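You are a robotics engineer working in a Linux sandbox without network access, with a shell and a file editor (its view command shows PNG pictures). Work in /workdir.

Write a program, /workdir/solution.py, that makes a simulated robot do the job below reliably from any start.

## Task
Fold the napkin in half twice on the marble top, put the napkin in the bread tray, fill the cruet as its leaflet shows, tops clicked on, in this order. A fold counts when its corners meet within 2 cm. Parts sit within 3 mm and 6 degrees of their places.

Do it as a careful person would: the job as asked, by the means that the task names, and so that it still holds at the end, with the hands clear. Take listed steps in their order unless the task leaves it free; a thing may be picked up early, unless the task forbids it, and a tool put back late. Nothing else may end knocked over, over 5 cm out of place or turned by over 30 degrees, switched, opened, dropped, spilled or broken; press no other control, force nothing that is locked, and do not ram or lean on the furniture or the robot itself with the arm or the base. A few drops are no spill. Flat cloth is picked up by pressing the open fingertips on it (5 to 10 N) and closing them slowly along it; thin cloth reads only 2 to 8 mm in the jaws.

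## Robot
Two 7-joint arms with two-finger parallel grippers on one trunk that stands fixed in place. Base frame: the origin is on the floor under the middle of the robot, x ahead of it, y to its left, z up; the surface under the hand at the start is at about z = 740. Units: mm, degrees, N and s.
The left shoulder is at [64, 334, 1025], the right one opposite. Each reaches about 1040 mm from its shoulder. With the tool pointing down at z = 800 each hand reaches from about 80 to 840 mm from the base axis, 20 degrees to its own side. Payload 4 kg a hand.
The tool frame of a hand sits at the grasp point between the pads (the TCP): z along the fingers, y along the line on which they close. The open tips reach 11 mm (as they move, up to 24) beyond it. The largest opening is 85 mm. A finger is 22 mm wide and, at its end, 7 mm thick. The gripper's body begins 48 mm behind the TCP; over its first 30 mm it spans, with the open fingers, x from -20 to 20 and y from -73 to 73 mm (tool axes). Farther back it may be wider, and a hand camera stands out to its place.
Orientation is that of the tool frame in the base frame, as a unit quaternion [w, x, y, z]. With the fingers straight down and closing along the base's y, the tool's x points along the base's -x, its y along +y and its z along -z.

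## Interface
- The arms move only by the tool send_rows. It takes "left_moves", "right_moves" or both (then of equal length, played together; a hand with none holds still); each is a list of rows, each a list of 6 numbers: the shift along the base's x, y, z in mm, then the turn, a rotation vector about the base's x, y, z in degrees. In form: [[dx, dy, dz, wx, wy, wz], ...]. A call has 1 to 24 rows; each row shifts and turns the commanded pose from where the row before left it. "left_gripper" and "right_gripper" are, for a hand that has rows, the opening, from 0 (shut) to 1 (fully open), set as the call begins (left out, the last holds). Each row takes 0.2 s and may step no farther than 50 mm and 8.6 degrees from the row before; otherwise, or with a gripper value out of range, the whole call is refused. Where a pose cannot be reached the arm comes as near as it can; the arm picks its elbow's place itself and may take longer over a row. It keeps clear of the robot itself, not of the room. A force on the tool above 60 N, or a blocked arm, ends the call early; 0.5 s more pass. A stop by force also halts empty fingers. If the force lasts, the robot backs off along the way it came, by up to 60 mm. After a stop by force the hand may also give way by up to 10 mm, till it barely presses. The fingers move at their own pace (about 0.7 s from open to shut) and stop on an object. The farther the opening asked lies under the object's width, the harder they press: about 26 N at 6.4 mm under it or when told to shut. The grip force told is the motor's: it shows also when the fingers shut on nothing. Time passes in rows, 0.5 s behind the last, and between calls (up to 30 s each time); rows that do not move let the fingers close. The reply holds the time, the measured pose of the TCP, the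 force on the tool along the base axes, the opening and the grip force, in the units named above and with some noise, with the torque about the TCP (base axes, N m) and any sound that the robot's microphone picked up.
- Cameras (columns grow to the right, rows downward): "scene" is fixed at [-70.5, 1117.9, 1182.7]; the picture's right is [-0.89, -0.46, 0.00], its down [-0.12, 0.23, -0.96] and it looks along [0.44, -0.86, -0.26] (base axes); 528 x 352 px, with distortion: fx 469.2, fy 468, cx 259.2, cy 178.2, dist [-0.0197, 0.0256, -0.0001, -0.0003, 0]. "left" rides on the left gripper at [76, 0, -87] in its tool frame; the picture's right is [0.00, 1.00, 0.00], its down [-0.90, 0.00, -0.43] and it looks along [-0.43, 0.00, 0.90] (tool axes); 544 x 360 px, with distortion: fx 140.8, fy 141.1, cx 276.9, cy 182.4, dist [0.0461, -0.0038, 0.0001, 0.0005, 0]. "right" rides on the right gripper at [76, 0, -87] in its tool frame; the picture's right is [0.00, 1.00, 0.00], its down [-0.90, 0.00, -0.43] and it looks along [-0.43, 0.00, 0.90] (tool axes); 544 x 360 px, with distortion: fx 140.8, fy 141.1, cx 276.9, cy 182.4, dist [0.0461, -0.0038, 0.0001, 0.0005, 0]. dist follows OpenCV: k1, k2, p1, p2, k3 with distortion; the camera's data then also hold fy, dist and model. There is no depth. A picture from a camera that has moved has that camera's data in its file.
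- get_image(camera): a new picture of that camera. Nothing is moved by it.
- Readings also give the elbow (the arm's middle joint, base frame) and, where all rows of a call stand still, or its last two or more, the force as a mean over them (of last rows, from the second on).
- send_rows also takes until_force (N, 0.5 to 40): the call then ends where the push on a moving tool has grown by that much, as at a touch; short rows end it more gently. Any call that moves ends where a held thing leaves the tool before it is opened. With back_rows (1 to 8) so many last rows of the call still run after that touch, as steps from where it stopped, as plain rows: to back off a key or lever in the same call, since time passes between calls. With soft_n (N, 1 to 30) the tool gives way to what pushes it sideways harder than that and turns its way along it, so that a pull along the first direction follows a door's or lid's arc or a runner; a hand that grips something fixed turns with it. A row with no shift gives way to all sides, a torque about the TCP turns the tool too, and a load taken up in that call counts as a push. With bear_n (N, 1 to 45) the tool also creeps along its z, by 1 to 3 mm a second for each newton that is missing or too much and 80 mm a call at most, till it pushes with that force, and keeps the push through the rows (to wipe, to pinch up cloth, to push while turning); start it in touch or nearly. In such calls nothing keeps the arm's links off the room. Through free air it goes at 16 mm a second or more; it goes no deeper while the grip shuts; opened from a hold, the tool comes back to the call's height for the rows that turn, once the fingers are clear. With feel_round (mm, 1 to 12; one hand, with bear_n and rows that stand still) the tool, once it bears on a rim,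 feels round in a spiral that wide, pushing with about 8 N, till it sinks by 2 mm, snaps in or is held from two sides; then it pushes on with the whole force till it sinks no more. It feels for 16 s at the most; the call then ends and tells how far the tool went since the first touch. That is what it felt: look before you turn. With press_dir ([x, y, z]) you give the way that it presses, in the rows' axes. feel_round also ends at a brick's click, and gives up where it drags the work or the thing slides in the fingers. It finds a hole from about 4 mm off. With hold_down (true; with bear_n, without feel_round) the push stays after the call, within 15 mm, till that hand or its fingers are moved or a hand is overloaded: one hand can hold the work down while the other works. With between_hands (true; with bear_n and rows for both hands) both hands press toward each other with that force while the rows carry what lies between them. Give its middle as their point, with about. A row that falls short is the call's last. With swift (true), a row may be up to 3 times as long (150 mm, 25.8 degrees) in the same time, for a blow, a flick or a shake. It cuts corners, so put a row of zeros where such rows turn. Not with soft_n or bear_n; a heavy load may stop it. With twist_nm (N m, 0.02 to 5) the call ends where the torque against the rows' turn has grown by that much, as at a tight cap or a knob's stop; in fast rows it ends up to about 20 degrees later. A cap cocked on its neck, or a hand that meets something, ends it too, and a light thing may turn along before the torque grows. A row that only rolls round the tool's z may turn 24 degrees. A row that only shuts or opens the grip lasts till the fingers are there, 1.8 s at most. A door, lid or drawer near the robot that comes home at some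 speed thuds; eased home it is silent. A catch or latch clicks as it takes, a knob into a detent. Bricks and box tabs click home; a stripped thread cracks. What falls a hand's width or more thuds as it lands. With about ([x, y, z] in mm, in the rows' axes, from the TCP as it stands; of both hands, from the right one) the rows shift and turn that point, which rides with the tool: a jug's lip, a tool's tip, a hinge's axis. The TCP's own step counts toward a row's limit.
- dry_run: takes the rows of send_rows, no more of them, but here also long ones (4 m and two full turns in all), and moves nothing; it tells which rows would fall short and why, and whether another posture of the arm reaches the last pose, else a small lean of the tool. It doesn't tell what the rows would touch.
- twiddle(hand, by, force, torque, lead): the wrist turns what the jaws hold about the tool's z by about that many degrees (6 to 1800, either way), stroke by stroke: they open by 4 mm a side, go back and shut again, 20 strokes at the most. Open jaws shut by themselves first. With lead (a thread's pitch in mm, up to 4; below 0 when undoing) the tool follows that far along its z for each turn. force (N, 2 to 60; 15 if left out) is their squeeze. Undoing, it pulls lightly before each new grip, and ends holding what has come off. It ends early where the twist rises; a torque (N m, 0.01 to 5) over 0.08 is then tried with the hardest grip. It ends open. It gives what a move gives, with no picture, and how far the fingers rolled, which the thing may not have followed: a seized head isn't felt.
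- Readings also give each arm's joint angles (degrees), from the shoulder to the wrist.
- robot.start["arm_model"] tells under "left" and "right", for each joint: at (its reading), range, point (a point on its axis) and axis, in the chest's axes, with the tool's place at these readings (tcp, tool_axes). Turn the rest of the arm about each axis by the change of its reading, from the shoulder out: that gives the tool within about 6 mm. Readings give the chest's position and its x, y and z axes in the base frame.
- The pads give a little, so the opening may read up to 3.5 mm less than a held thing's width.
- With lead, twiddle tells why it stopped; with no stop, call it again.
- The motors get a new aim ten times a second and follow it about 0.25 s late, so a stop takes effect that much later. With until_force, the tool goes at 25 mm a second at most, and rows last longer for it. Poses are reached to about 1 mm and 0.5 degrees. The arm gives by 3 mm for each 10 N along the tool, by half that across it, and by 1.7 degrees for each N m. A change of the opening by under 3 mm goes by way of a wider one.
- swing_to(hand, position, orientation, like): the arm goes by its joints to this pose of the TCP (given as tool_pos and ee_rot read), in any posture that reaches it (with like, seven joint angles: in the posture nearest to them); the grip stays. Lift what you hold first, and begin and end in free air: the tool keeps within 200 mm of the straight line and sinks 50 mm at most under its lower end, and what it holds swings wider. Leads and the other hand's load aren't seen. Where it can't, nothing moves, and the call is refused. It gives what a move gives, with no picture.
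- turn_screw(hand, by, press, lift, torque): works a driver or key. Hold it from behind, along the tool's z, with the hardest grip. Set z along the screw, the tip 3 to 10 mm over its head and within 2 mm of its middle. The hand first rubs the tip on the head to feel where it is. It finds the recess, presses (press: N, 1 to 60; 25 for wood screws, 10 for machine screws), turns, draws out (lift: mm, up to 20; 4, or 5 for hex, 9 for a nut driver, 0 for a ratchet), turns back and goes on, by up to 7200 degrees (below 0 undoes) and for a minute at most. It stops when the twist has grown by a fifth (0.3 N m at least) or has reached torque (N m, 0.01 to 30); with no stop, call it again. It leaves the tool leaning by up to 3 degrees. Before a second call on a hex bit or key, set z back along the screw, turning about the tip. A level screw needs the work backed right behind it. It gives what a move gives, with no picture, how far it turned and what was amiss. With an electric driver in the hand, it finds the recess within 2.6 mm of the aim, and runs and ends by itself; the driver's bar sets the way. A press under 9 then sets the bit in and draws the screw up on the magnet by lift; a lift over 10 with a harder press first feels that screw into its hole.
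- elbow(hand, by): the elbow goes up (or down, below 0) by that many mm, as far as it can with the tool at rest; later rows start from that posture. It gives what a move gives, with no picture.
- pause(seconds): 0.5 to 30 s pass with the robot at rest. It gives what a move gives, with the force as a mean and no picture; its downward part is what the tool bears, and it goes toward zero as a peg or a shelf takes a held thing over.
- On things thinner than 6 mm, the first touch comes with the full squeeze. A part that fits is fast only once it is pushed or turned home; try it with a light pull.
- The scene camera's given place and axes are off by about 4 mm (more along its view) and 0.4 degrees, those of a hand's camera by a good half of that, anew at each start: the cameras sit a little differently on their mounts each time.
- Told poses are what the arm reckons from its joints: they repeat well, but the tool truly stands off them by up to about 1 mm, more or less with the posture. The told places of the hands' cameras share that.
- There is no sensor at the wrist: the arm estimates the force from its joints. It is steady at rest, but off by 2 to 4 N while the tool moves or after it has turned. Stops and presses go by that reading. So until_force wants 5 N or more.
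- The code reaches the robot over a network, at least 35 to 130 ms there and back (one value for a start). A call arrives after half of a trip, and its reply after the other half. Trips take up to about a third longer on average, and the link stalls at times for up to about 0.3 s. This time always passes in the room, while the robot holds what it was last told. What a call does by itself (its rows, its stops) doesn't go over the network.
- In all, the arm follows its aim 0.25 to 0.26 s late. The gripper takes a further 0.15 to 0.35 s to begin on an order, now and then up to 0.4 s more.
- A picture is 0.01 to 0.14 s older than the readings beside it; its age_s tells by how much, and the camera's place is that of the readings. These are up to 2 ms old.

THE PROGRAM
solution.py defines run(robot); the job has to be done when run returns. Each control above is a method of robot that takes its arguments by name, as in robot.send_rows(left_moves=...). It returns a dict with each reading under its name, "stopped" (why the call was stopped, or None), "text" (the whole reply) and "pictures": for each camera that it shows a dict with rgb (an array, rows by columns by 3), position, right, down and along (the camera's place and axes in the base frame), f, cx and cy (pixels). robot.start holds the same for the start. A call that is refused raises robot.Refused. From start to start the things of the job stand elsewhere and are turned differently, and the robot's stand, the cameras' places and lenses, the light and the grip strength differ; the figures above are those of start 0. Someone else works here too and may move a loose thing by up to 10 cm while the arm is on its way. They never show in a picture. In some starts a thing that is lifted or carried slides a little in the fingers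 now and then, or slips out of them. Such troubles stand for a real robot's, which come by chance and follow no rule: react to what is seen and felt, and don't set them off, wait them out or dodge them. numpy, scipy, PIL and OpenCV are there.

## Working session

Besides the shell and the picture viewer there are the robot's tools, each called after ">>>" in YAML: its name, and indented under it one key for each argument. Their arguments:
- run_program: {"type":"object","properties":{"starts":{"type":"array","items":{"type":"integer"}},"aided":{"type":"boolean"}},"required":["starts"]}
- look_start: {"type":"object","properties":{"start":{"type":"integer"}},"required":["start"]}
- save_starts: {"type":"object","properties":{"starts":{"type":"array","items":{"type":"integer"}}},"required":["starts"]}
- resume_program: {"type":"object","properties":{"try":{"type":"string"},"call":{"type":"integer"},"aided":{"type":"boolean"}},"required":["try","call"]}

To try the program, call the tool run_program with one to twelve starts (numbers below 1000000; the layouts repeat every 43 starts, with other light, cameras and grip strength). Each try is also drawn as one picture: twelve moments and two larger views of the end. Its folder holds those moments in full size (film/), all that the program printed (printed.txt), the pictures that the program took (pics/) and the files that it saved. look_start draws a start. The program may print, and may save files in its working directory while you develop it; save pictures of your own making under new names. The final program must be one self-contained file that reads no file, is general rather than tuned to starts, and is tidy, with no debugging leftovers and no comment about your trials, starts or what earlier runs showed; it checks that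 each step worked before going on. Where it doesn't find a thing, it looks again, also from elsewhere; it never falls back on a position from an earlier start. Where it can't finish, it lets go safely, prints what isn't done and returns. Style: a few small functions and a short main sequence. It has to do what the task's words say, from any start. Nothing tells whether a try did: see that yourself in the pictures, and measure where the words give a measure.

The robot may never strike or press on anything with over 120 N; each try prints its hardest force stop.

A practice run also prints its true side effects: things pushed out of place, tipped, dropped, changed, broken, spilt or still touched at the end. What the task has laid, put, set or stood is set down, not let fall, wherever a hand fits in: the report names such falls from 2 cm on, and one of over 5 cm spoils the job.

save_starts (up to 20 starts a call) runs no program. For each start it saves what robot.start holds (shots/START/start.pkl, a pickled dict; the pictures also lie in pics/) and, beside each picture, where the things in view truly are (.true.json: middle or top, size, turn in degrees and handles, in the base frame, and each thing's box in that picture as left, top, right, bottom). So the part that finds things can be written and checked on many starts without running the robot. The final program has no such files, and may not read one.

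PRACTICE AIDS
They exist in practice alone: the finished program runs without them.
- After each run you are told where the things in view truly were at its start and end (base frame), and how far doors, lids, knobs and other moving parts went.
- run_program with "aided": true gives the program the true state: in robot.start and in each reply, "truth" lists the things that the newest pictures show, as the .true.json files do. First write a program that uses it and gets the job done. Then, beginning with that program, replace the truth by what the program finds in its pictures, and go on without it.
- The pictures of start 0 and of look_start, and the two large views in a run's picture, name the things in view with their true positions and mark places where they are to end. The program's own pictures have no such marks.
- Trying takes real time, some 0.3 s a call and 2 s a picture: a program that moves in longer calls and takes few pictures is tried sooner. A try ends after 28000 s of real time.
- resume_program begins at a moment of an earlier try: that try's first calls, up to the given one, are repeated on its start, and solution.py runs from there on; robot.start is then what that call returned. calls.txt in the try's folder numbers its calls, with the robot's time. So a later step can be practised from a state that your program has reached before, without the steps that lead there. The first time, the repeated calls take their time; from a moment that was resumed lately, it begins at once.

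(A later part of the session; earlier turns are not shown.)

>>> run_program:
  starts: [2,7,9,38,12,0,1,3,6,13,14,17]
  aided: true

```text
start 2: the program crashed; ended at 321 s after 217 calls; force stops 0; side effects: none; picture: runs/024_start2/film.png
truly, at the start (base frame, mm): napkin middle [652.0, -69.0, 741.0], its own corners [[482.0, 47.0, 741.0], [528.0, -233.0, 741.0], [823.0, -193.0, 741.0], [774.0, 101.0, 741.0]], 100% lying open; marble top top [743.0, -115.0, 740.0], turned -90.0 degrees; tray top [719.0, 214.0, 745.0], turned -76.0 degrees; cruet stand middle [753.0, -374.0, 751.0], turned -7.0 degrees; oil bottle middle [487.0, -493.0, 791.0], turned 44.0 degrees; salt shaker middle [494.0, -254.0, 775.0], turned -24.0 degrees; chilli pot middle [813.0, -511.0, 767.0], turned 133.0 degrees; cheese pot middle [559.0, -525.0, 767.0], turned 16.0 degrees; bottle cap middle [607.0, -344.0, 748.0], turned 93.0 degrees; shaker top middle [474.0, -354.0, 749.0], turned -12.0 degrees; chilli pot lid middle [612.0, -429.0, 747.0], turned 15.0 degrees; cheese pot lid middle [600.0, -276.0, 747.0], turned -97.0 degrees; bread tray middle [719.0, 214.0, 757.0], turned -76.0 degrees; label middle [688.0, 448.0, 816.0], turned -90.0 degrees
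truly, at the end (base frame, mm): napkin middle [652.0, -69.0, 741.0], its own corners [[482.0, 47.0, 741.0], [528.0, -233.0, 741.0], [823.0, -193.0, 741.0], [774.0, 101.0, 741.0]], 100% lying open; marble top top [743.0, -115.0, 740.0], turned -90.0 degrees; tray top [719.0, 214.0, 745.0], turned -76.0 degrees; cruet stand middle [752.0, -374.0, 751.0], turned -8.0 degrees; oil bottle middle [723.0, -338.0, 797.0], turned 79.0 degrees; salt shaker middle [789.0, -345.0, 781.0], turned -20.0 degrees; chilli pot middle [716.0, -402.0, 773.0], turned -149.0 degrees; cheese pot middle [782.0, -410.0, 773.0], turned 71.0 degrees; bottle cap middle [607.0, -344.0, 748.0], turned 93.0 degrees; shaker top middle [474.0, -354.0, 749.0], turned -12.0 degrees; chilli pot lid middle [716.0, -402.0, 799.0], turned 27.0 degrees; cheese pot lid middle [782.0, -410.0, 799.0], turned -116.0 degrees; label middle [688.0, 448.0, 816.0], turned -90.0 degrees; mailer right inner wall middle [555.0, 524.0, 741.0], turned to 0.0 degrees (shut 90.0, open 0.0); bread tray middle [719.0, 214.0, 757.0], turned -76.0 degrees; mailer right front ear middle [467.0, 599.0, 741.0], turned to -0.0 degrees (shut 90.0, open 0.0)
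truly, parts that move: mailer right inner wall turns from 90 (shut) to 0 (open) degrees: 0 at the start, 0 to 0 on the way, 0 at the end; mailer right wall top turns from 90 (shut) to 0 (open) degrees: 0 at the start, 0 to 0 on the way, 0 at the end; mailer right front ear turns from 90 (shut) to 0 (open) degrees: -0 at the start, -0 to -0 on the way, -0 at the end
Traceback (most recent call last):
  File "solution.py", line 990, in run
    scene = Scene(rig); calibrate_right(rig, scene); survey(rig, scene, VESSELS + TOPS); fill_cruet(rig, scene)
                                                                                         ~~~~~~~~~~^^^^^^^^^^^^
  File "solution.py", line 636, in fill_cruet
    raise GiveUp("the " + part.name + " is not in its place")
<run_path>.GiveUp: the shaker top is not in its place

start 7: the program crashed; ended at 307 s after 215 calls; force stops 0; side effects: none; picture: runs/024_start7/film.png
truly, at the start (base frame, mm): napkin middle [508.0, -53.0, 741.0], its own corners [[350.0, 79.0, 741.0], [369.0, -204.0, 741.0], [667.0, -191.0, 741.0], [645.0, 104.0, 741.0]], 99% lying open; marble top top [593.0, -115.0, 740.0], turned -90.0 degrees; tray top [506.0, 230.0, 745.0], turned -119.0 degrees; cruet stand middle [559.0, -343.0, 751.0], turned -94.0 degrees; oil bottle middle [457.0, -517.0, 791.0], turned 46.0 degrees; salt shaker middle [420.0, -353.0, 775.0], turned -30.0 degrees; chilli pot middle [323.0, -352.0, 767.0], turned -125.0 degrees; cheese pot middle [593.0, -490.0, 767.0], turned -147.0 degrees; bottle cap middle [352.0, -414.0, 748.0], turned 175.0 degrees; shaker top middle [315.0, -238.0, 749.0], turned 22.0 degrees; chilli pot lid middle [363.0, -487.0, 747.0], turned -3.0 degrees; cheese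 pot lid middle [413.0, -426.0, 747.0], turned -86.0 degrees; bread tray middle [506.0, 230.0, 757.0], turned -119.0 degrees; cruet leaflet middle [807.0, -314.0, 873.0], turned -91.0 degrees
truly, at the end (base frame, mm): napkin middle [508.0, -53.0, 741.0], its own corners [[350.0, 79.0, 741.0], [369.0, -204.0, 741.0], [667.0, -191.0, 741.0], [645.0, 104.0, 741.0]], 99% lying open; marble top top [593.0, -115.0, 740.0], turned -90.0 degrees; tray top [506.0, 230.0, 745.0], turned -119.0 degrees; cruet stand middle [560.0, -343.0, 751.0], turned -94.0 degrees; oil bottle middle [595.0, -313.0, 797.0], turned 3.0 degrees; salt shaker middle [590.0, -378.0, 781.0], turned -67.0 degrees; chilli pot middle [531.0, -306.0, 773.0], turned -106.0 degrees; cheese pot middle [524.0, -373.0, 773.0], turned -144.0 degrees; bottle cap middle [352.0, -414.0, 748.0], turned 175.0 degrees; shaker top middle [315.0, -238.0, 749.0], turned 22.0 degrees; chilli pot lid middle [531.0, -306.0, 799.0], turned 4.0 degrees; cheese pot lid middle [524.0, -373.0, 799.0], turned -77.0 degrees; label middle [538.0, 448.0, 816.0], turned -90.0 degrees; bread tray middle [506.0, 230.0, 757.0], turned -119.0 degrees; label feeder middle [591.0, 448.0, 777.0], turned -90.0 degrees; mailer right inner wall middle [406.0, 524.0, 741.0], turned to 0.0 degrees (shut 90.0, open 0.0)
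truly, parts that move: mailer right inner wall turns from 90 (shut) to 0 (open) degrees: 0 at the start, 0 to 0 on the way, 0 at the end
Traceback (most recent call last):
  File "solution.py", line 990, in run
    scene = Scene(rig); calibrate_right(rig, scene); survey(rig, scene, VESSELS + TOPS); fill_cruet(rig, scene)
                                                                                         ~~~~~~~~~~^^^^^^^^^^^^
  File "solution.py", line 636, in fill_cruet
    raise GiveUp("the " + part.name + " is not in its place")
<run_path>.GiveUp: the shaker top is not in its place

start 9: the program crashed; ended at 295 s after 193 calls; force stops 0; side effects: cr chilli lid is still touched; picture: runs/024_start9/film.png
truly, at the start (base frame, mm): napkin middle [631.0, -32.0, 741.0], its own corners [[476.0, 102.0, 741.0], [489.0, -180.0, 741.0], [787.0, -175.0, 741.0], [772.0, 123.0, 741.0]], 100% lying open; marble top top [693.0, -65.0, 740.0], turned -90.0 degrees; tray top [629.0, 274.0, 745.0], turned -69.0 degrees; cruet stand middle [702.0, -422.0, 751.0], turned 91.0 degrees; oil bottle middle [407.0, -145.0, 791.0], turned -72.0 degrees; salt shaker middle [484.0, -372.0, 775.0], turned 116.0 degrees; chilli pot middle [621.0, -254.0, 767.0], turned 156.0 degrees; cheese pot middle [440.0, -474.0, 767.0], turned -8.0 degrees; bottle cap middle [554.0, -227.0, 748.0], turned 93.0 degrees; shaker top middle [441.0, -301.0, 749.0], turned 59.0 degrees; chilli pot lid middle [499.0, -228.0, 747.0], turned -102.0 degrees; cheese pot lid middle [515.0, -458.0, 747.0], turned 81.0 degrees
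truly, at the end (base frame, mm): napkin middle [631.0, -32.0, 741.0], its own corners [[476.0, 102.0, 741.0], [489.0, -180.0, 741.0], [787.0, -175.0, 741.0], [772.0, 123.0, 741.0]], 100% lying open; marble top top [693.0, -65.0, 740.0], turned -90.0 degrees; tray top [629.0, 274.0, 745.0], turned -69.0 degrees; cruet stand middle [702.0, -421.0, 751.0], turned 91.0 degrees; oil bottle middle [668.0, -456.0, 797.0], turned -63.0 degrees; salt shaker middle [667.0, -388.0, 781.0], turned 91.0 degrees; chilli pot middle [744.0, -448.0, 778.0], turned 86.0 degrees; cheese pot middle [735.0, -386.0, 773.0], turned 52.0 degrees; bottle cap middle [554.0, -227.0, 748.0], turned 93.0 degrees; shaker top middle [441.0, -301.0, 749.0], turned 59.0 degrees; chilli pot lid middle [734.0, -453.0, 919.0], turned -100.0 degrees; cheese pot lid middle [735.0, -386.0, 799.0], turned 97.0 degrees; bread tray middle [629.0, 274.0, 757.0], turned -69.0 degrees; cruet leaflet middle [890.0, -198.0, 873.0], turned -89.0 degrees; label middle [638.0, 498.0, 816.0], turned -90.0 degrees; mailer right inner wall middle [505.0, 574.0, 741.0], turned to 0.0 degrees (shut 90.0, open 0.0)
truly, parts that move: mailer right inner wall turns from 90 (shut) to 0 (open) degrees: 0 at the start, 0 to 0 on the way, 0 at the end
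Traceback (most recent call last):
  File "solution.py", line 990, in run
    scene = Scene(rig); calibrate_right(rig, scene); survey(rig, scene, VESSELS + TOPS); fill_cruet(rig, scene)
                                                                                         ~~~~~~~~~~^^^^^^^^^^^^
  File "solution.py", line 631, in fill_cruet
    if part in scene.loose and fit(rig, scene, part, index):
                               ~~~^^^^^^^^^^^^^^^^^^^^^^^^^
  File "solution.py", line 953, in fit
    lower(rig, part, held, foot+off, 18, 6); print(rig.state['stopped'])
                           ~~~~^~~~
TypeError: unsupported operand type(s) for +: 'NoneType' and 'float'

start 38: the program ran to its end; ended at 372 s after 233 calls; force stops 0; side effects: none; picture: runs/024_start38/film.png
truly, at the start (base frame, mm): napkin middle [622.0, -30.0, 741.0], its own corners [[461.0, 98.0, 741.0], [486.0, -183.0, 741.0], [783.0, -165.0, 741.0], [756.0, 132.0, 741.0]], 100% lying open; marble top top [693.0, -65.0, 740.0], turned -90.0 degrees; tray top [661.0, 311.0, 745.0], turned -84.0 degrees; cruet stand middle [665.0, -358.0, 751.0], turned -96.0 degrees; oil bottle middle [480.0, -294.0, 791.0], turned -98.0 degrees; salt shaker middle [691.0, -232.0, 775.0], turned 58.0 degrees; chilli pot middle [666.0, -473.0, 767.0], turned -83.0 degrees; cheese pot middle [515.0, -393.0, 767.0], turned 121.0 degrees; bottle cap middle [487.0, -450.0, 748.0], turned 180.0 degrees; shaker top middle [424.0, -406.0, 749.0], turned 103.0 degrees; chilli pot lid middle [400.0, -195.0, 747.0], turned -128.0 degrees; cheese pot lid middle [386.0, -506.0, 747.0], turned 1.0 degrees; bread tray middle [661.0, 311.0, 757.0], turned -84.0 degrees
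truly, at the end (base frame, mm): napkin middle [622.0, -30.0, 741.0], its own corners [[461.0, 98.0, 741.0], [486.0, -183.0, 741.0], [783.0, -165.0, 741.0], [756.0, 132.0, 741.0]], 100% lying open; marble top top [693.0, -65.0, 740.0], turned -90.0 degrees; tray top [661.0, 311.0, 745.0], turned -84.0 degrees; cruet stand middle [666.0, -359.0, 751.0], turned -96.0 degrees; oil bottle middle [703.0, -331.0, 797.0], turned -80.0 degrees; salt shaker middle [697.0, -397.0, 781.0], turned 29.0 degrees; chilli pot middle [636.0, -324.0, 773.0], turned -101.0 degrees; cheese pot middle [629.0, -390.0, 773.0], turned 163.0 degrees; bottle cap middle [703.0, -331.0, 845.0], turned 150.0 degrees; shaker top middle [697.0, -397.0, 817.0], turned 119.0 degrees; chilli pot lid middle [636.0, -324.0, 799.0], turned -120.0 degrees; cheese pot lid middle [629.0, -390.0, 799.0], turned 45.0 degrees; cruet leaflet middle [909.0, -131.0, 873.0], turned -93.0 degrees; bread tray middle [661.0, 311.0, 757.0], turned -84.0 degrees; label middle [638.0, 498.0, 816.0], turned -90.0 degrees; mailer right inner wall middle [506.0, 574.0, 741.0], turned to 0.0 degrees (shut 90.0, open 0.0)
truly, parts that move: mailer right inner wall turns from 90 (shut) to 0 (open) degrees: 0 at the start, 0 to 0 on the way, 0 at the end

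start 12: the program crashed; ended at 325 s after 225 calls; force stops 6, the hardest at 68 N; side effects: none; picture: runs/024_start12/film.png
truly, at the start (base frame, mm): napkin middle [584.0, 28.0, 741.0], its own corners [[422.0, 154.0, 741.0], [450.0, -128.0, 741.0], [747.0, -106.0, 741.0], [717.0, 190.0, 741.0]], 100% lying open; marble top top [643.0, -15.0, 740.0], turned -90.0 degrees; tray top [472.0, 288.0, 745.0], turned -91.0 degrees; cruet stand middle [663.0, -267.0, 751.0], turned -14.0 degrees; oil bottle middle [393.0, -352.0, 791.0], turned -79.0 degrees; salt shaker middle [521.0, -200.0, 775.0], turned -160.0 degrees; chilli pot middle [535.0, -280.0, 767.0], turned 5.0 degrees; cheese pot middle [639.0, -399.0, 767.0], turned -161.0 degrees; bottle cap middle [574.0, -426.0, 748.0], turned -95.0 degrees; shaker top middle [517.0, -370.0, 749.0], turned 91.0 degrees; chilli pot lid middle [395.0, -216.0, 747.0], turned 146.0 degrees; cheese pot lid middle [439.0, -438.0, 747.0], turned -14.0 degrees; bread tray middle [472.0, 288.0, 757.0], turned -91.0 degrees
truly, at the end (base frame, mm): napkin middle [584.0, 28.0, 741.0], its own corners [[422.0, 154.0, 741.0], [450.0, -128.0, 741.0], [747.0, -106.0, 741.0], [717.0, 190.0, 741.0]], 100% lying open; marble top top [643.0, -15.0, 740.0], turned -90.0 degrees; tray top [472.0, 288.0, 745.0], turned -91.0 degrees; cruet stand middle [663.0, -266.0, 751.0], turned -14.0 degrees; oil bottle middle [639.0, -226.0, 797.0], turned -76.0 degrees; salt shaker middle [702.0, -241.0, 781.0], turned -138.0 degrees; chilli pot middle [625.0, -289.0, 773.0], turned -25.0 degrees; cheese pot middle [689.0, -305.0, 773.0], turned -162.0 degrees; bottle cap middle [574.0, -426.0, 748.0], turned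 -95.0 degrees; shaker top middle [590.0, -359.0, 749.0], turned 92.0 degrees; chilli pot lid middle [625.0, -289.0, 799.0], turned 146.0 degrees; cheese pot lid middle [689.0, -305.0, 799.0], turned -99.0 degrees; bread tray middle [472.0, 288.0, 757.0], turned -91.0 degrees; label middle [588.0, 548.0, 816.0], turned -90.0 degrees; label feeder middle [641.0, 548.0, 777.0], turned -90.0 degrees; mailer right inner wall middle [455.0, 624.0, 741.0], turned to 0.0 degrees (shut 90.0, open 0.0)
truly, parts that move: mailer right inner wall turns from 90 (shut) to 0 (open) degrees: 0 at the start, 0 to 0 on the way, 0 at the end
Traceback (most recent call last):
  File "solution.py", line 990, in run
    scene = Scene(rig); calibrate_right(rig, scene); survey(rig, scene, VESSELS + TOPS); fill_cruet(rig, scene)
                                                                                         ~~~~~~~~~~^^^^^^^^^^^^
  File "solution.py", line 636, in fill_cruet
    raise GiveUp("the " + part.name + " is not in its place")
<run_path>.GiveUp: the shaker top is not in its place

start 0: the program ran to its end; ended at 179 s after 114 calls; force stops 0; side effects: none; picture: runs/024_start0/film.png
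truly, at the start (base frame, mm): napkin middle [555.0, -18.0, 742.0], its own corners [[413.0, 131.0, 741.0], [403.0, -151.0, 754.0], [697.0, -172.0, 741.0], [710.0, 123.0, 741.0]], 99% lying open; marble top top [693.0, -65.0, 740.0], turned -90.0 degrees; tray top [596.0, 265.0, 745.0], turned -83.0 degrees; cruet stand middle [712.0, -354.0, 751.0], turned -87.0 degrees; oil bottle middle [556.0, -334.0, 791.0], turned -45.0 degrees; salt shaker middle [450.0, -374.0, 775.0], turned 77.0 degrees; chilli pot middle [608.0, -483.0, 767.0], turned -166.0 degrees; cheese pot middle [542.0, -436.0, 767.0], turned 86.0 degrees; bottle cap middle [405.0, -277.0, 748.0], turned -30.0 degrees; shaker top middle [425.0, -479.0, 749.0], turned 171.0 degrees; chilli pot lid middle [424.0, -122.0, 747.0], turned -141.0 degrees; cheese pot lid middle [646.0, -220.0, 747.0], turned 68.0 degrees; bread tray middle [596.0, 265.0, 757.0], turned -83.0 degrees
truly, at the end (base frame, mm): napkin middle [608.0, 263.0, 751.0], its own corners [[543.0, 183.0, 747.0], [555.0, 182.0, 747.0], [551.0, 180.0, 746.0], [552.0, 185.0, 749.0]], 25% lying open; marble top top [693.0, -65.0, 740.0], turned -90.0 degrees; tray top [596.0, 265.0, 745.0], turned -83.0 degrees; cruet stand middle [712.0, -354.0, 751.0], turned -87.0 degrees; oil bottle middle [556.0, -334.0, 791.0], turned -45.0 degrees; salt shaker middle [450.0, -374.0, 775.0], turned 77.0 degrees; chilli pot middle [608.0, -483.0, 767.0], turned -166.0 degrees; cheese pot middle [542.0, -436.0, 767.0], turned 86.0 degrees; bottle cap middle [405.0, -277.0, 748.0], turned -30.0 degrees; shaker top middle [425.0, -479.0, 749.0], turned 171.0 degrees; chilli pot lid middle [405.0, -135.0, 747.0], turned -127.0 degrees; cheese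 pot lid middle [646.0, -220.0, 747.0], turned 68.0 degrees; cruet leaflet middle [903.0, -231.0, 873.0], turned -91.0 degrees; bread tray middle [596.0, 265.0, 757.0], turned -83.0 degrees
truly, parts that move: mailer right inner wall turns from 90 (shut) to 0 (open) degrees: 0 at the start, 0 to 0 on the way, 0 at the end

start 1: the program ran to its end; ended at 192 s after 117 calls; force stops 0; side effects: none; picture: runs/024_start1/film.png
truly, at the start (base frame, mm): napkin middle [700.0, 29.0, 741.0], its own corners [[544.0, 162.0, 741.0], [559.0, -120.0, 741.0], [856.0, -112.0, 741.0], [840.0, 185.0, 741.0]], 100% lying open; marble top top [743.0, -15.0, 740.0], turned -90.0 degrees; tray top [716.0, 318.0, 745.0], turned -57.0 degrees; cruet stand middle [659.0, -338.0, 751.0], turned -161.0 degrees; oil bottle middle [607.0, -173.0, 791.0], turned -171.0 degrees; salt shaker middle [527.0, -456.0, 775.0], turned 6.0 degrees; chilli pot middle [447.0, -447.0, 767.0], turned -132.0 degrees; cheese pot middle [814.0, -253.0, 767.0], turned -18.0 degrees; bottle cap middle [498.0, -68.0, 748.0], turned 115.0 degrees; shaker top middle [692.0, -196.0, 749.0], turned -18.0 degrees; chilli pot lid middle [530.0, -367.0, 747.0], turned 61.0 degrees; cheese pot lid middle [476.0, -258.0, 747.0], turned -53.0 degrees; bread tray middle [716.0, 318.0, 757.0], turned -57.0 degrees
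truly, at the end (base frame, mm): napkin middle [710.0, 323.0, 754.0], its own corners [[665.0, 237.0, 747.0], [664.0, 238.0, 747.0], [669.0, 230.0, 746.0], [670.0, 242.0, 748.0]], 21% lying open; marble top top [743.0, -15.0, 740.0], turned -90.0 degrees; cruet stand middle [659.0, -338.0, 751.0], turned -161.0 degrees; oil bottle middle [607.0, -173.0, 791.0], turned -171.0 degrees; salt shaker middle [527.0, -456.0, 775.0], turned 6.0 degrees; chilli pot middle [447.0, -447.0, 767.0], turned -132.0 degrees; cheese pot middle [814.0, -253.0, 767.0], turned -18.0 degrees; bottle cap middle [498.0, -68.0, 748.0], turned 115.0 degrees; shaker top middle [692.0, -196.0, 749.0], turned -18.0 degrees; chilli pot lid middle [530.0, -367.0, 747.0], turned 61.0 degrees; cheese pot lid middle [476.0, -258.0, 747.0], turned -53.0 degrees; cruet leaflet middle [963.0, -212.0, 873.0], turned -91.0 degrees; bread tray middle [716.0, 318.0, 757.0], turned -57.0 degrees
truly, parts that move: mailer right inner wall turns from 90 (shut) to 0 (open) degrees: 0 at the start, 0 to 0 on the way, 0 at the end

start 3: the program ran to its end; ended at 187 s after 112 calls; force stops 0; side effects: none; picture: runs/024_start3/film.png
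truly, at the start (base frame, mm): napkin middle [501.0, -23.0, 741.0], its own corners [[326.0, 85.0, 741.0], [384.0, -191.0, 741.0], [677.0, -138.0, 741.0], [615.0, 153.0, 741.0]], 100% lying open; marble top top [593.0, -65.0, 740.0], turned -90.0 degrees; tray top [642.0, 278.0, 745.0], turned -111.0 degrees; cruet stand middle [631.0, -440.0, 751.0], turned -118.0 degrees; oil bottle middle [435.0, -299.0, 791.0], turned 156.0 degrees; salt shaker middle [504.0, -381.0, 775.0], turned -85.0 degrees; chilli pot middle [503.0, -480.0, 767.0], turned 72.0 degrees; cheese pot middle [332.0, -359.0, 767.0], turned 81.0 degrees; bottle cap middle [309.0, -237.0, 748.0], turned -29.0 degrees; shaker top middle [507.0, -218.0, 749.0], turned -152.0 degrees; chilli pot lid middle [362.0, -487.0, 747.0], turned -51.0 degrees; cheese pot lid middle [433.0, -431.0, 747.0], turned -102.0 degrees; bread tray middle [642.0, 278.0, 757.0], turned -111.0 degrees
truly, at the end (base frame, mm): napkin middle [646.0, 289.0, 754.0], its own corners [[550.0, 275.0, 748.0], [550.0, 275.0, 747.0], [548.0, 262.0, 746.0], [557.0, 276.0, 749.0]], 22% lying open; marble top top [593.0, -65.0, 740.0], turned -90.0 degrees; tray top [642.0, 278.0, 745.0], turned -111.0 degrees; cruet stand middle [631.0, -440.0, 751.0], turned -118.0 degrees; oil bottle middle [435.0, -299.0, 791.0], turned 156.0 degrees; salt shaker middle [504.0, -381.0, 775.0], turned -85.0 degrees; chilli pot middle [503.0, -480.0, 767.0], turned 72.0 degrees; cheese pot middle [332.0, -359.0, 767.0], turned 81.0 degrees; bottle cap middle [309.0, -237.0, 748.0], turned -29.0 degrees; shaker top middle [507.0, -218.0, 749.0], turned -152.0 degrees; chilli pot lid middle [362.0, -487.0, 747.0], turned -51.0 degrees; cheese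 pot lid middle [433.0, -431.0, 747.0], turned -102.0 degrees; cruet leaflet middle [829.0, -250.0, 873.0], turned -90.0 degrees
truly, parts that move: mailer right inner wall turns from 90 (shut) to 0 (open) degrees: 0 at the start, 0 to 0 on the way, 0 at the end; mailer right lid wing turns from 90 (shut) to 0 (open) degrees: 0 at the start, 0 to 0 on the way, 0 at the end

start 6: the program ran to its end; ended at 187 s after 112 calls; force stops 0; side effects: none; picture: runs/024_start6/film.png
truly, at the start (base frame, mm): napkin middle [525.0, 22.0, 741.0], its own corners [[356.0, 139.0, 741.0], [399.0, -141.0, 741.0], [694.0, -104.0, 741.0], [649.0, 190.0, 741.0]], 100% lying open; marble top top [593.0, -15.0, 740.0], turned -90.0 degrees; tray top [542.0, 316.0, 745.0], turned -70.0 degrees; cruet stand middle [617.0, -392.0, 751.0], turned 98.0 degrees; oil bottle middle [543.0, -189.0, 791.0], turned -76.0 degrees; salt shaker middle [471.0, -266.0, 775.0], turned 118.0 degrees; chilli pot middle [402.0, -423.0, 767.0], turned -74.0 degrees; cheese pot middle [322.0, -124.0, 767.0], turned 109.0 degrees; bottle cap middle [318.0, -201.0, 748.0], turned -60.0 degrees; shaker top middle [413.0, -185.0, 749.0], turned 3.0 degrees; chilli pot lid middle [397.0, -305.0, 747.0], turned -77.0 degrees; cheese pot lid middle [323.0, -342.0, 747.0], turned -46.0 degrees; cruet leaflet middle [812.0, -202.0, 873.0], turned -91.0 degrees; bread tray middle [542.0, 316.0, 757.0], turned -70.0 degrees
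truly, at the end (base frame, mm): napkin middle [549.0, 317.0, 750.0], its own corners [[497.0, 230.0, 748.0], [510.0, 227.0, 747.0], [511.0, 223.0, 746.0], [505.0, 231.0, 754.0]], 26% lying open; marble top top [593.0, -15.0, 740.0], turned -90.0 degrees; cruet stand middle [617.0, -392.0, 751.0], turned 98.0 degrees; oil bottle middle [543.0, -189.0, 791.0], turned -76.0 degrees; salt shaker middle [471.0, -266.0, 775.0], turned 118.0 degrees; chilli pot middle [402.0, -423.0, 767.0], turned -74.0 degrees; cheese pot middle [322.0, -124.0, 767.0], turned 109.0 degrees; bottle cap middle [318.0, -201.0, 748.0], turned -60.0 degrees; shaker top middle [413.0, -185.0, 749.0], turned 3.0 degrees; chilli pot lid middle [397.0, -305.0, 747.0], turned -77.0 degrees; cheese pot lid middle [323.0, -342.0, 747.0], turned -46.0 degrees; cruet leaflet middle [812.0, -202.0, 873.0], turned -91.0 degrees; bread tray middle [542.0, 316.0, 757.0], turned -70.0 degrees
truly, parts that move: mailer right inner wall turns from 90 (shut) to 0 (open) degrees: 0 at the start, 0 to 0 on the way, 0 at the end; mailer right wall top turns from 90 (shut) to 0 (open) degrees: 0 at the start, 0 to 0 on the way, 0 at the end

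start 13: the program ran to its end; ended at 187 s after 112 calls; force stops 0; side effects: none; picture: runs/024_start13/film.png
truly, at the start (base frame, mm): napkin middle [524.0, 16.0, 741.0], its own corners [[341.0, 110.0, 741.0], [421.0, -161.0, 741.0], [709.0, -84.0, 741.0], [624.0, 201.0, 741.0]], 100% lying open; marble top top [643.0, -15.0, 740.0], turned -90.0 degrees; tray top [444.0, 313.0, 745.0], turned -75.0 degrees; cruet stand middle [646.0, -365.0, 751.0], turned 5.0 degrees; oil bottle middle [363.0, -427.0, 791.0], turned -60.0 degrees; salt shaker middle [448.0, -194.0, 775.0], turned 168.0 degrees; chilli pot middle [363.0, -299.0, 767.0], turned 158.0 degrees; cheese pot middle [518.0, -401.0, 767.0], turned 84.0 degrees; bottle cap middle [546.0, -245.0, 748.0], turned 82.0 degrees; shaker top middle [368.0, -188.0, 749.0], turned -110.0 degrees; chilli pot lid middle [441.0, -324.0, 747.0], turned 161.0 degrees; cheese pot lid middle [648.0, -231.0, 747.0], turned 38.0 degrees; bread tray middle [444.0, 313.0, 757.0], turned -75.0 degrees
truly, at the end (base frame, mm): napkin middle [440.0, 313.0, 751.0], its own corners [[518.0, 252.0, 748.0], [520.0, 252.0, 747.0], [523.0, 251.0, 746.0], [515.0, 262.0, 749.0]], 24% lying open; marble top top [643.0, -15.0, 740.0], turned -90.0 degrees; tray top [444.0, 313.0, 745.0], turned -75.0 degrees; cruet stand middle [646.0, -365.0, 751.0], turned 5.0 degrees; oil bottle middle [363.0, -427.0, 791.0], turned -60.0 degrees; salt shaker middle [448.0, -194.0, 775.0], turned 168.0 degrees; chilli pot middle [363.0, -299.0, 767.0], turned 158.0 degrees; cheese pot middle [518.0, -401.0, 767.0], turned 84.0 degrees; bottle cap middle [546.0, -245.0, 748.0], turned 82.0 degrees; shaker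 top middle [368.0, -188.0, 749.0], turned -110.0 degrees; chilli pot lid middle [441.0, -324.0, 747.0], turned 161.0 degrees; cheese pot lid middle [648.0, -231.0, 747.0], turned 38.0 degrees; cruet leaflet middle [867.0, -124.0, 873.0], turned -91.0 degrees; bread tray middle [444.0, 313.0, 757.0], turned -75.0 degrees
truly, parts that move: mailer right inner wall turns from 90 (shut) to 0 (open) degrees: 0 at the start, 0 to 0 on the way, 0 at the end; mailer right wall top turns from 90 (shut) to 0 (open) degrees: 0 at the start, 0 to 0 on the way, 0 at the end

start 14: the program ran to its end; ended at 218 s after 138 calls; force stops 0; side effects: none; picture: runs/024_start14/film.png
truly, at the start (base frame, mm): napkin middle [665.0, 10.0, 741.0], its own corners [[506.0, 140.0, 741.0], [527.0, -141.0, 741.0], [825.0, -127.0, 741.0], [801.0, 170.0, 741.0]], 99% lying open; marble top top [742.0, -15.0, 740.0], turned -90.0 degrees; tray top [699.0, 308.0, 745.0], turned -88.0 degrees; cruet stand middle [749.0, -252.0, 751.0], turned -112.0 degrees; oil bottle middle [616.0, -276.0, 791.0], turned -42.0 degrees; salt shaker middle [543.0, -317.0, 775.0], turned 47.0 degrees; chilli pot middle [449.0, -136.0, 767.0], turned -115.0 degrees; cheese pot middle [570.0, -430.0, 767.0], turned -119.0 degrees; bottle cap middle [543.0, -247.0, 748.0], turned 76.0 degrees; shaker top middle [551.0, -188.0, 749.0], turned -127.0 degrees; chilli pot lid middle [684.0, -380.0, 747.0], turned -77.0 degrees; cheese pot lid middle [460.0, -368.0, 747.0], turned 100.0 degrees; bread tray middle [699.0, 308.0, 757.0], turned -88.0 degrees
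truly, at the end (base frame, mm): napkin middle [710.0, 309.0, 753.0], its own corners [[646.0, 235.0, 748.0], [651.0, 231.0, 747.0], [650.0, 228.0, 746.0], [653.0, 236.0, 749.0]], 23% lying open; marble top top [742.0, -15.0, 740.0], turned -90.0 degrees; tray top [699.0, 308.0, 745.0], turned -88.0 degrees; cruet stand middle [749.0, -252.0, 751.0], turned -112.0 degrees; oil bottle middle [616.0, -276.0, 791.0], turned -42.0 degrees; salt shaker middle [543.0, -317.0, 775.0], turned 47.0 degrees; chilli pot middle [452.0, -229.0, 767.0], turned -113.0 degrees; cheese pot middle [570.0, -430.0, 767.0], turned -119.0 degrees; bottle cap middle [543.0, -247.0, 748.0], turned 76.0 degrees; shaker top middle [551.0, -188.0, 749.0], turned -127.0 degrees; chilli pot lid middle [684.0, -380.0, 747.0], turned -77.0 degrees; cheese pot lid middle [460.0, -368.0, 747.0], turned 100.0 degrees; cruet leaflet middle [973.0, -222.0, 873.0], turned -90.0 degrees; bread tray middle [699.0, 308.0, 757.0], turned -88.0 degrees
truly, parts that move: mailer right inner wall turns from 90 (shut) to 0 (open) degrees: 0 at the start, 0 to 0 on the way, 0 at the end; mailer right lid wing turns from 90 (shut) to 0 (open) degrees: 0 at the start, 0 to 0 on the way, 0 at the end

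start 17: the program ran to its end; ended at 198 s after 112 calls; force stops 0; side effects: none; picture: runs/024_start17/film.png
truly, at the start (base frame, mm): napkin middle [547.0, -10.0, 741.0], its own corners [[383.0, 115.0, 741.0], [415.0, -166.0, 741.0], [711.0, -142.0, 741.0], [678.0, 154.0, 741.0]], 100% lying open; marble top top [593.0, -65.0, 740.0], turned -90.0 degrees; tray top [439.0, 256.0, 745.0], turned -107.0 degrees; cruet stand middle [624.0, -326.0, 751.0], turned -64.0 degrees; oil bottle middle [322.0, -316.0, 791.0], turned -174.0 degrees; salt shaker middle [318.0, -171.0, 775.0], turned 158.0 degrees; chilli pot middle [487.0, -466.0, 767.0], turned 29.0 degrees; cheese pot middle [409.0, -494.0, 767.0], turned 83.0 degrees; bottle cap middle [603.0, -457.0, 748.0], turned 99.0 degrees; shaker top middle [344.0, -418.0, 749.0], turned -139.0 degrees; chilli pot lid middle [440.0, -327.0, 747.0], turned -24.0 degrees; cheese pot lid middle [442.0, -232.0, 747.0], turned -57.0 degrees; bread tray middle [439.0, 256.0, 757.0], turned -107.0 degrees
truly, at the end (base frame, mm): marble top top [593.0, -65.0, 740.0], turned -90.0 degrees; cruet stand middle [624.0, -326.0, 751.0], turned -64.0 degrees; oil bottle middle [322.0, -316.0, 791.0], turned -174.0 degrees; salt shaker middle [318.0, -171.0, 775.0], turned 158.0 degrees; chilli pot middle [487.0, -466.0, 767.0], turned 29.0 degrees; cheese pot middle [409.0, -494.0, 767.0], turned 83.0 degrees; bottle cap middle [603.0, -457.0, 748.0], turned 99.0 degrees; shaker top middle [344.0, -418.0, 749.0], turned -139.0 degrees; chilli pot lid middle [440.0, -327.0, 747.0], turned -24.0 degrees; cheese pot lid middle [442.0, -232.0, 747.0], turned -57.0 degrees; cruet leaflet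 middle [829.0, -250.0, 873.0], turned -90.0 degrees; bread tray middle [439.0, 256.0, 757.0], turned -107.0 degrees
truly, parts that move: mailer right inner wall turns from 90 (shut) to 0 (open) degrees: 0 at the start, 0 to 0 on the way, 0 at the end
```

```bash
cd /workdir; head -1 runs/024_start2/log.txt; for s in 2 7 9 38 12; do echo "== $s"; grep -v -E "plan|  pin|cal " runs/024_start$s/log.txt | sed -n '/OFFSET/,$p' | cut -c1-190 | head -34; done
```

```text
/workdir/runs/024_start2
== 2
OFFSET (0, 0)
187 p27 lower 8.6 [-1.3, 0.6, -0.2] ('true', array([-3. ,  0.5, 25.7]), 0)
stopped in row 11 (right hand): the force on the tool changed by as much as was asked; the commanded pose now lies on the row's line, as far along as the tool got
  #STOP 193.4 stopped in row 2 (right hand): it sank and bears again, or is held from two sides; the commanded pose is now t [449.8, 300.1, 1000.0] [782.4, -410.0, 816.7]
  #TXT 193.4 the right tool went since the first touch: [1.8, 2.3, -9.1]
  #TXT 193.4 heard: snap
193 p27 felt stopped in row 2 (right hand): it sank and bears again, or is held from two sides; the commanded pose is now the measured one h [ 1.7  1.5 -0.6] [-0.7, -1.0, 0.7] ('true', array
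197 p27 LEFT cheese pot lid [783.0, -410.0, 799.0] [792.0, 806.0] 0
205 p27 pressed None 14.0 [-6.2, -0.6, 18.6]
14.0 [-5.6, -0.6, 18.6]
END [783.0, -410.0, 799.0] [792.0, 806.0] 0 [783.0, -410.0, 773.0] [753.0, -374.0, 751.0]
223 p30 pick [ 0.  -0.  22.7] 40.8 ('true', array([-2.7, -0.1, 23. ]), 0)
OFFSET (0, 0)
229 p31 lower 8.3 [-1.2, -0.7, 3.7] ('true', array([-2. , -0.2, 23. ]), 0)
stopped in row 9 (right hand): the force on the tool changed by as much as was asked; the commanded pose now lies on the row's line, as far along as the tool got
  #STOP 247.2 stopped in row 2 (right hand): it sank and bears again, or is held from two sides; the commanded pose is now t [449.8, 300.1, 1000.0] [718.1, -400.0, 812.9]
  #TXT 247.2 the right tool went since the first touch: [1.5, 1.4, -3.2]
  #TXT 247.2 heard: snap
247 p31 felt stopped in row 2 (right hand): it sank and bears again, or is held from two sides; the commanded pose is now the measured one h [ 1.4  0.9 -1.8] [1.4, -1.8, 1.3] ('true', array(
250 p31 LEFT chilli pot lid [715.0, -402.0, 799.0] [792.0, 806.0] 0
258 p31 pressed None 14.200000000000045 [-11.9, 0.0, 23.8]
14.200000000000045 [-11.6, 0.4, 20.9]
END [716.0, -402.0, 799.0] [792.0, 806.0] 0 [716.0, -402.0, 773.0] [752.0, -374.0, 751.0]
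262 p32 LEFT shaker top [474.0, -354.0, 749.0] [740.0, 758.0] 0
272 p38 survey ['shaker top', '1.1']
278 p38 LEFT shaker top [474.0, -354.0, 749.0] [740.0, 758.0] 0
289 p44 survey ['shaker top', '1.1']
294 p44 LEFT shaker top [474.0, -354.0, 749.0] [740.0, 758.0] 0
305 p50 survey ['shaker top', '1.1']
311 p50 LEFT shaker top [474.0, -354.0, 749.0] [740.0, 758.0] 0
320 p56 survey ['shaker top', '2.1']
== 7
OFFSET (2.5, 0)
184 p27 lower 8.3 [-0.1, -1.1, -1.1] ('true', array([-1.5,  0.1, 24.3]), 0)
stopped in row 10 (right hand): the force on the tool changed by as much as was asked; the commanded pose now lies on the row's line, as far along as the tool got
  #STOP 190.8 stopped in row 2 (right hand): it sank and bears again, or is held from two sides; the commanded pose is now t [450.0, 299.7, 999.7] [524.8, -371.5, 815.3]
  #TXT 190.8 the right tool went since the first touch: [-0.6, 0.9, -8.6]
  #TXT 190.8 heard: snap
190 p27 felt stopped in row 2 (right hand): it sank and bears again, or is held from two sides; the commanded pose is now the measured one h [ 1.1  1.8 -0.7] [-0.9, 1.2, -1.2] ('true', array
194 p27 LEFT cheese pot lid [523.0, -373.0, 799.0] [792.0, 806.0] 0
201 p27 pressed stopped in row 16 (right hand): the force on the tool changed by as much as was asked; the commanded pose now lies on the row's line, as far along as the tool got 13.5 [-1.6,
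13.600000000000023 [2.0, 1.5, 3.7]
END [524.0, -373.0, 799.0] [792.0, 806.0] 0 [524.0, -373.0, 773.0] [560.0, -343.0, 751.0]
216 p30 pick [ 1.2  0.  22. ] 40.5 ('true', array([ 0.5, -0.3, 22. ]), 0)
OFFSET (-2.5, 0)
224 p31 lower 2.0 [0.4, 0.3, 0.0] ('true', array([ 0.4, -0.3, 16. ]), 0)
stopped in row 12 (right hand): the force on the tool changed by as much as was asked; the commanded pose now lies on the row's line, as far along as the tool got
  #STOP 233.0 stopped in row 2 (right hand): it sank and bears again, or is held from two sides; the commanded pose is now t [449.9, 299.8, 999.7] [531.3, -306.6, 808.3]
  #TXT 233.0 the right tool went since the first touch: [2.9, 2.8, -7.6]
  #TXT 233.0 heard: snap
233 p31 felt stopped in row 2 (right hand): it sank and bears again, or is held from two sides; the commanded pose is now the measured one h [ 1.8  0.8 -5.7] [0.2, -1.7, 0.4] ('true', array(
237 p31 LEFT chilli pot lid [531.0, -306.0, 799.0] [792.0, 806.0] 0
244 p31 pressed stopped in row 16 (right hand): the force on the tool changed by as much as was asked; the commanded pose now lies on the row's line, as far along as the tool got 13.5 [-1.7,
13.5 [-0.8, 0.5, 2.8]
END [531.0, -306.0, 799.0] [792.0, 806.0] 0 [531.0, -306.0, 773.0] [560.0, -343.0, 751.0]
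249 p32 LEFT shaker top [315.0, -238.0, 749.0] [740.0, 758.0] 0
260 p38 survey ['shaker top', '0.7']
266 p38 LEFT shaker top [315.0, -238.0, 749.0] [740.0, 758.0] 0
276 p44 survey ['shaker top', '0.7']
282 p44 LEFT shaker top [315.0, -238.0, 749.0] [740.0, 758.0] 0
291 p50 survey ['shaker top', '0.7']
296 p50 LEFT shaker top [315.0, -238.0, 749.0] [740.0, 758.0] 0
307 p56 survey ['shaker top', '0.7']
== 9
OFFSET (0, 2.5)
254 p47 lower 7.6 [-0.1, 1.2, 0.3] ('true', array([ 0.9,  0.9, 24. ]), 0)
stopped in row 11 (right hand): the force on the tool changed by as much as was asked; the commanded pose now lies on the row's line, as far along as the tool got
  #STOP 265.1 stopped in row 2 (right hand): it sank and bears again, or is held from two sides; the commanded pose is now t [450.0, 300.2, 999.9] [733.6, -386.0, 815.8]
  #TXT 265.1 the right tool went since the first touch: [1.5, 2.3, -8.1]
  #TXT 265.1 heard: snap
265 p47 felt stopped in row 2 (right hand): it sank and bears again, or is held from two sides; the commanded pose is now the measured one h [ 4.   0.2 -0.6] [-2.6, 0.0, 1.2] ('true', array(
269 p47 LEFT cheese pot lid [735.0, -386.0, 799.0] [792.0, 806.0] 0
276 p47 pressed None 11.899999999999977 [-8.1, -0.3, 21.3]
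11.899999999999977 [-8.0, -0.1, 21.3]
END [735.0, -386.0, 799.0] [792.0, 806.0] 0 [735.0, -386.0, 773.0] [702.0, -421.0, 751.0]
292 p50 pick [ 0.1 -0.  21.9] 40.9 ('true', array([ 0.7, -0.4, 22.3]), 0)
OFFSET (2, 2)
== 38
OFFSET (3.5, 0)
183 p27 lower 8.1 [1.4, 1.1, 2.7] ('true', array([ 4.7, -0.3, 27.6]), 0)
stopped in row 10 (right hand): the force on the tool changed by as much as was asked; the commanded pose now lies on the row's line, as far along as the tool got
  #STOP 190.7 stopped in row 2 (right hand): it sank and bears again, or is held from two sides; the commanded pose is now t [450.2, 300.3, 999.9] [621.0, -382.5, 817.9]
  #TXT 190.7 the right tool went since the first touch: [-1.8, -1.0, -8.5]
  #TXT 190.7 heard: snap
190 p27 felt stopped in row 2 (right hand): it sank and bears again, or is held from two sides; the commanded pose is now the measured one h [-2.3  0.7 -0.4] [-1.0, 1.2, 3.4] ('true', array(
194 p27 LEFT cheese pot lid [627.0, -389.0, 799.0] [792.0, 806.0] 0
202 p27 pressed None 13.299999999999955 [-8.0, 1.2, 24.7]
13.299999999999955 [-7.0, 1.0, 23.7]
END [628.0, -389.0, 799.0] [792.0, 806.0] 0 [628.0, -389.0, 773.0] [665.0, -358.0, 751.0]
219 p30 pick [ 0.1 -0.  22.2] 40.8 ('true', array([-1.1,  0.6, 22.8]), 0)
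OFFSET (0, 0)
227 p31 lower 7.9 [2.6, -0.3, -0.3] ('true', array([-1. ,  0.1, 22.1]), 0)
stopped in row 8 (right hand): the force on the tool changed by as much as was asked; the commanded pose now lies on the row's line, as far along as the tool got
  #TXT 244.5 the right tool went since the first touch: [-1.5, -0.6, -0.3]
244 p31 felt None h [-0.8  0.1  0.7] [2.0, -0.5, 7.9] ('true', array([-1.3,  0.6, 21.9]), 1)
248 p31 LEFT chilli pot lid [635.0, -324.0, 800.0] [793.0, 807.0] 0
  #TXT 255.2 heard: snap
255 p31 pressed stopped in row 16 (right hand): the force on the tool changed by as much as was asked; the commanded pose now lies on the row's line, as far along as the tool got 13.79999999
14.399999999999977 [-0.4, -2.0, 1.5]
END [636.0, -324.0, 799.0] [792.0, 806.0] 0 [636.0, -324.0, 773.0] [665.0, -359.0, 751.0]
270 p34 pick [ 0.3  0.  22.1] 40.5 ('true', array([-1. ,  0.1, 22. ]), 0)
OFFSET (0, 3)
279 p35 lower 8.4 [1.2, 0.0, 3.8] ('true', array([-1.3,  0.7, 22.5]), 1)
stopped in row 7 (right hand): the force on the tool changed by as much as was asked; the commanded pose now lies on the row's line, as far along as the tool got
  #STOP 294.8 stopped in row 2 (right hand): it sank and bears again, or is held from two sides; the commanded pose is now t [449.9, 300.2, 1000.1] [698.1, -397.1, 821.0]
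  #TXT 294.8 the right tool went since the first touch: [3.1, 0.4, -17.1]
294 p35 felt stopped in row 2 (right hand): it sank and bears again, or is held from two sides; the commanded pose is now the measured one h [ 2.9  0.4 -9. ] [2.6, 0.5, 3.4] ('true', array([
298 p35 LEFT shaker top [696.0, -397.0, 818.0] [809.0, 827.0] 0
  #TXT 305.4 heard: snap
305 p35 pressed None 17.399999999999977 [-5.3, 1.9, 18.2]
17.399999999999977 [-5.2, 1.9, 18.7]
END [696.0, -397.0, 817.0] [808.0, 826.0] 0 [696.0, -397.0, 781.0] [666.0, -359.0, 751.0]
== 12
OFFSET (1.5, 0)
184 p27 lower 6.6 [0.5, -1.8, 1.1] ('true', array([-0.9, -0.1, 24.7]), 5)
stopped in row 11 (right hand): the force on the tool changed by as much as was asked; the commanded pose now lies on the row's line, as far along as the tool got
  #STOP 188.4 stopped in row 2 (right hand): it sank and bears again, or is held from two sides; the commanded pose is now t [449.9, 299.9, 1000.4] [688.2, -306.4, 816.6]
  #TXT 188.4 the right tool went since the first touch: [-0.6, 0.5, -2.1]
  #TXT 188.4 heard: snap
188 p27 felt stopped in row 2 (right hand): it sank and bears again, or is held from two sides; the commanded pose is now the measured one h [ 0.2 -1.2 -0.5] [-0.4, -1.3, 1.2] ('true', array
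192 p27 LEFT cheese pot lid [689.0, -305.0, 799.0] [792.0, 806.0] 0
200 p27 pressed None 13.200000000000045 [-7.3, -0.3, 23.1]
13.200000000000045 [-7.1, -1.0, 22.1]
END [689.0, -305.0, 799.0] [792.0, 806.0] 0 [689.0, -305.0, 773.0] [663.0, -266.0, 751.0]
217 p30 pick [-0.9  0.  21.9] 40.8 ('true', array([-2.7,  0.4, 21.9]), 0)
OFFSET (-1.5, 0)
224 p31 lower 8.2 [2.5, 1.3, 0.6] ('true', array([-2.3,  0.9, 22.1]), 0)
stopped in row 8 (right hand): the force on the tool changed by as much as was asked; the commanded pose now lies on the row's line, as far along as the tool got
  #STOP 234.8 stopped in row 2 (right hand): it sank and bears again, or is held from two sides; the commanded pose is now t [450.0, 300.0, 1000.5] [626.5, -286.6, 813.7]
  #TXT 234.8 the right tool went since the first touch: [3.0, 1.5, -8.6]
  #TXT 234.8 heard: snap
234 p31 felt stopped in row 2 (right hand): it sank and bears again, or is held from two sides; the commanded pose is now the measured one h [ 3.2  0.5 -0.2] [-0.4, -0.4, 0.6] ('true', array
238 p31 LEFT chilli pot lid [625.0, -289.0, 799.0] [792.0, 806.0] 0
246 p31 pressed None 13.399999999999977 [-9.1, 1.3, 25.3]
13.399999999999977 [-9.3, 1.6, 25.3]
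END [625.0, -289.0, 799.0] [792.0, 806.0] 0 [625.0, -289.0, 773.0] [663.0, -266.0, 751.0]
251 p33 pick None 57.6 ('true', array([ -3.4,   0.1, 194.1]), 0)
252 p33 LEFT shaker top [517.0, -370.0, 749.0] [740.0, 758.0] 0
  #STOP 254.5 stopped in row 5 (right hand): the force on the tool passed its limit at 68 N (the readings are from after the [450.1, 300.6, 1000.2] [400.8, -426.0, 908.9]
  #STOP 257.6 stopped in row 3 (right hand): the force on the tool passed its limit at 60 N (the readings are from after the [449.7, 299.8, 999.6] [528.2, -427.5, 904.0]
263 p39 survey ['0.5', '2.5']
271 p41 pick None 57.2 ('true', array([46.8, 21.2, 49.4]), 0)
276 p41 LEFT shaker top [590.0, -359.0, 749.0] [740.0, 758.0] 0
  #STOP 278.0 stopped in row 5 (right hand): the force on the tool passed its limit at 65 N (the readings are from after the [449.8, 298.9, 1000.3] [369.5, -427.6, 904.4]
285 p47 survey ['1.8', '2.7']
292 p48 pick None 57.2 ('true', array([ -2. ,   3.9, 195.5]), 0)
293 p48 LEFT shaker top [590.0, -359.0, 749.0] [740.0, 758.0] 0
```

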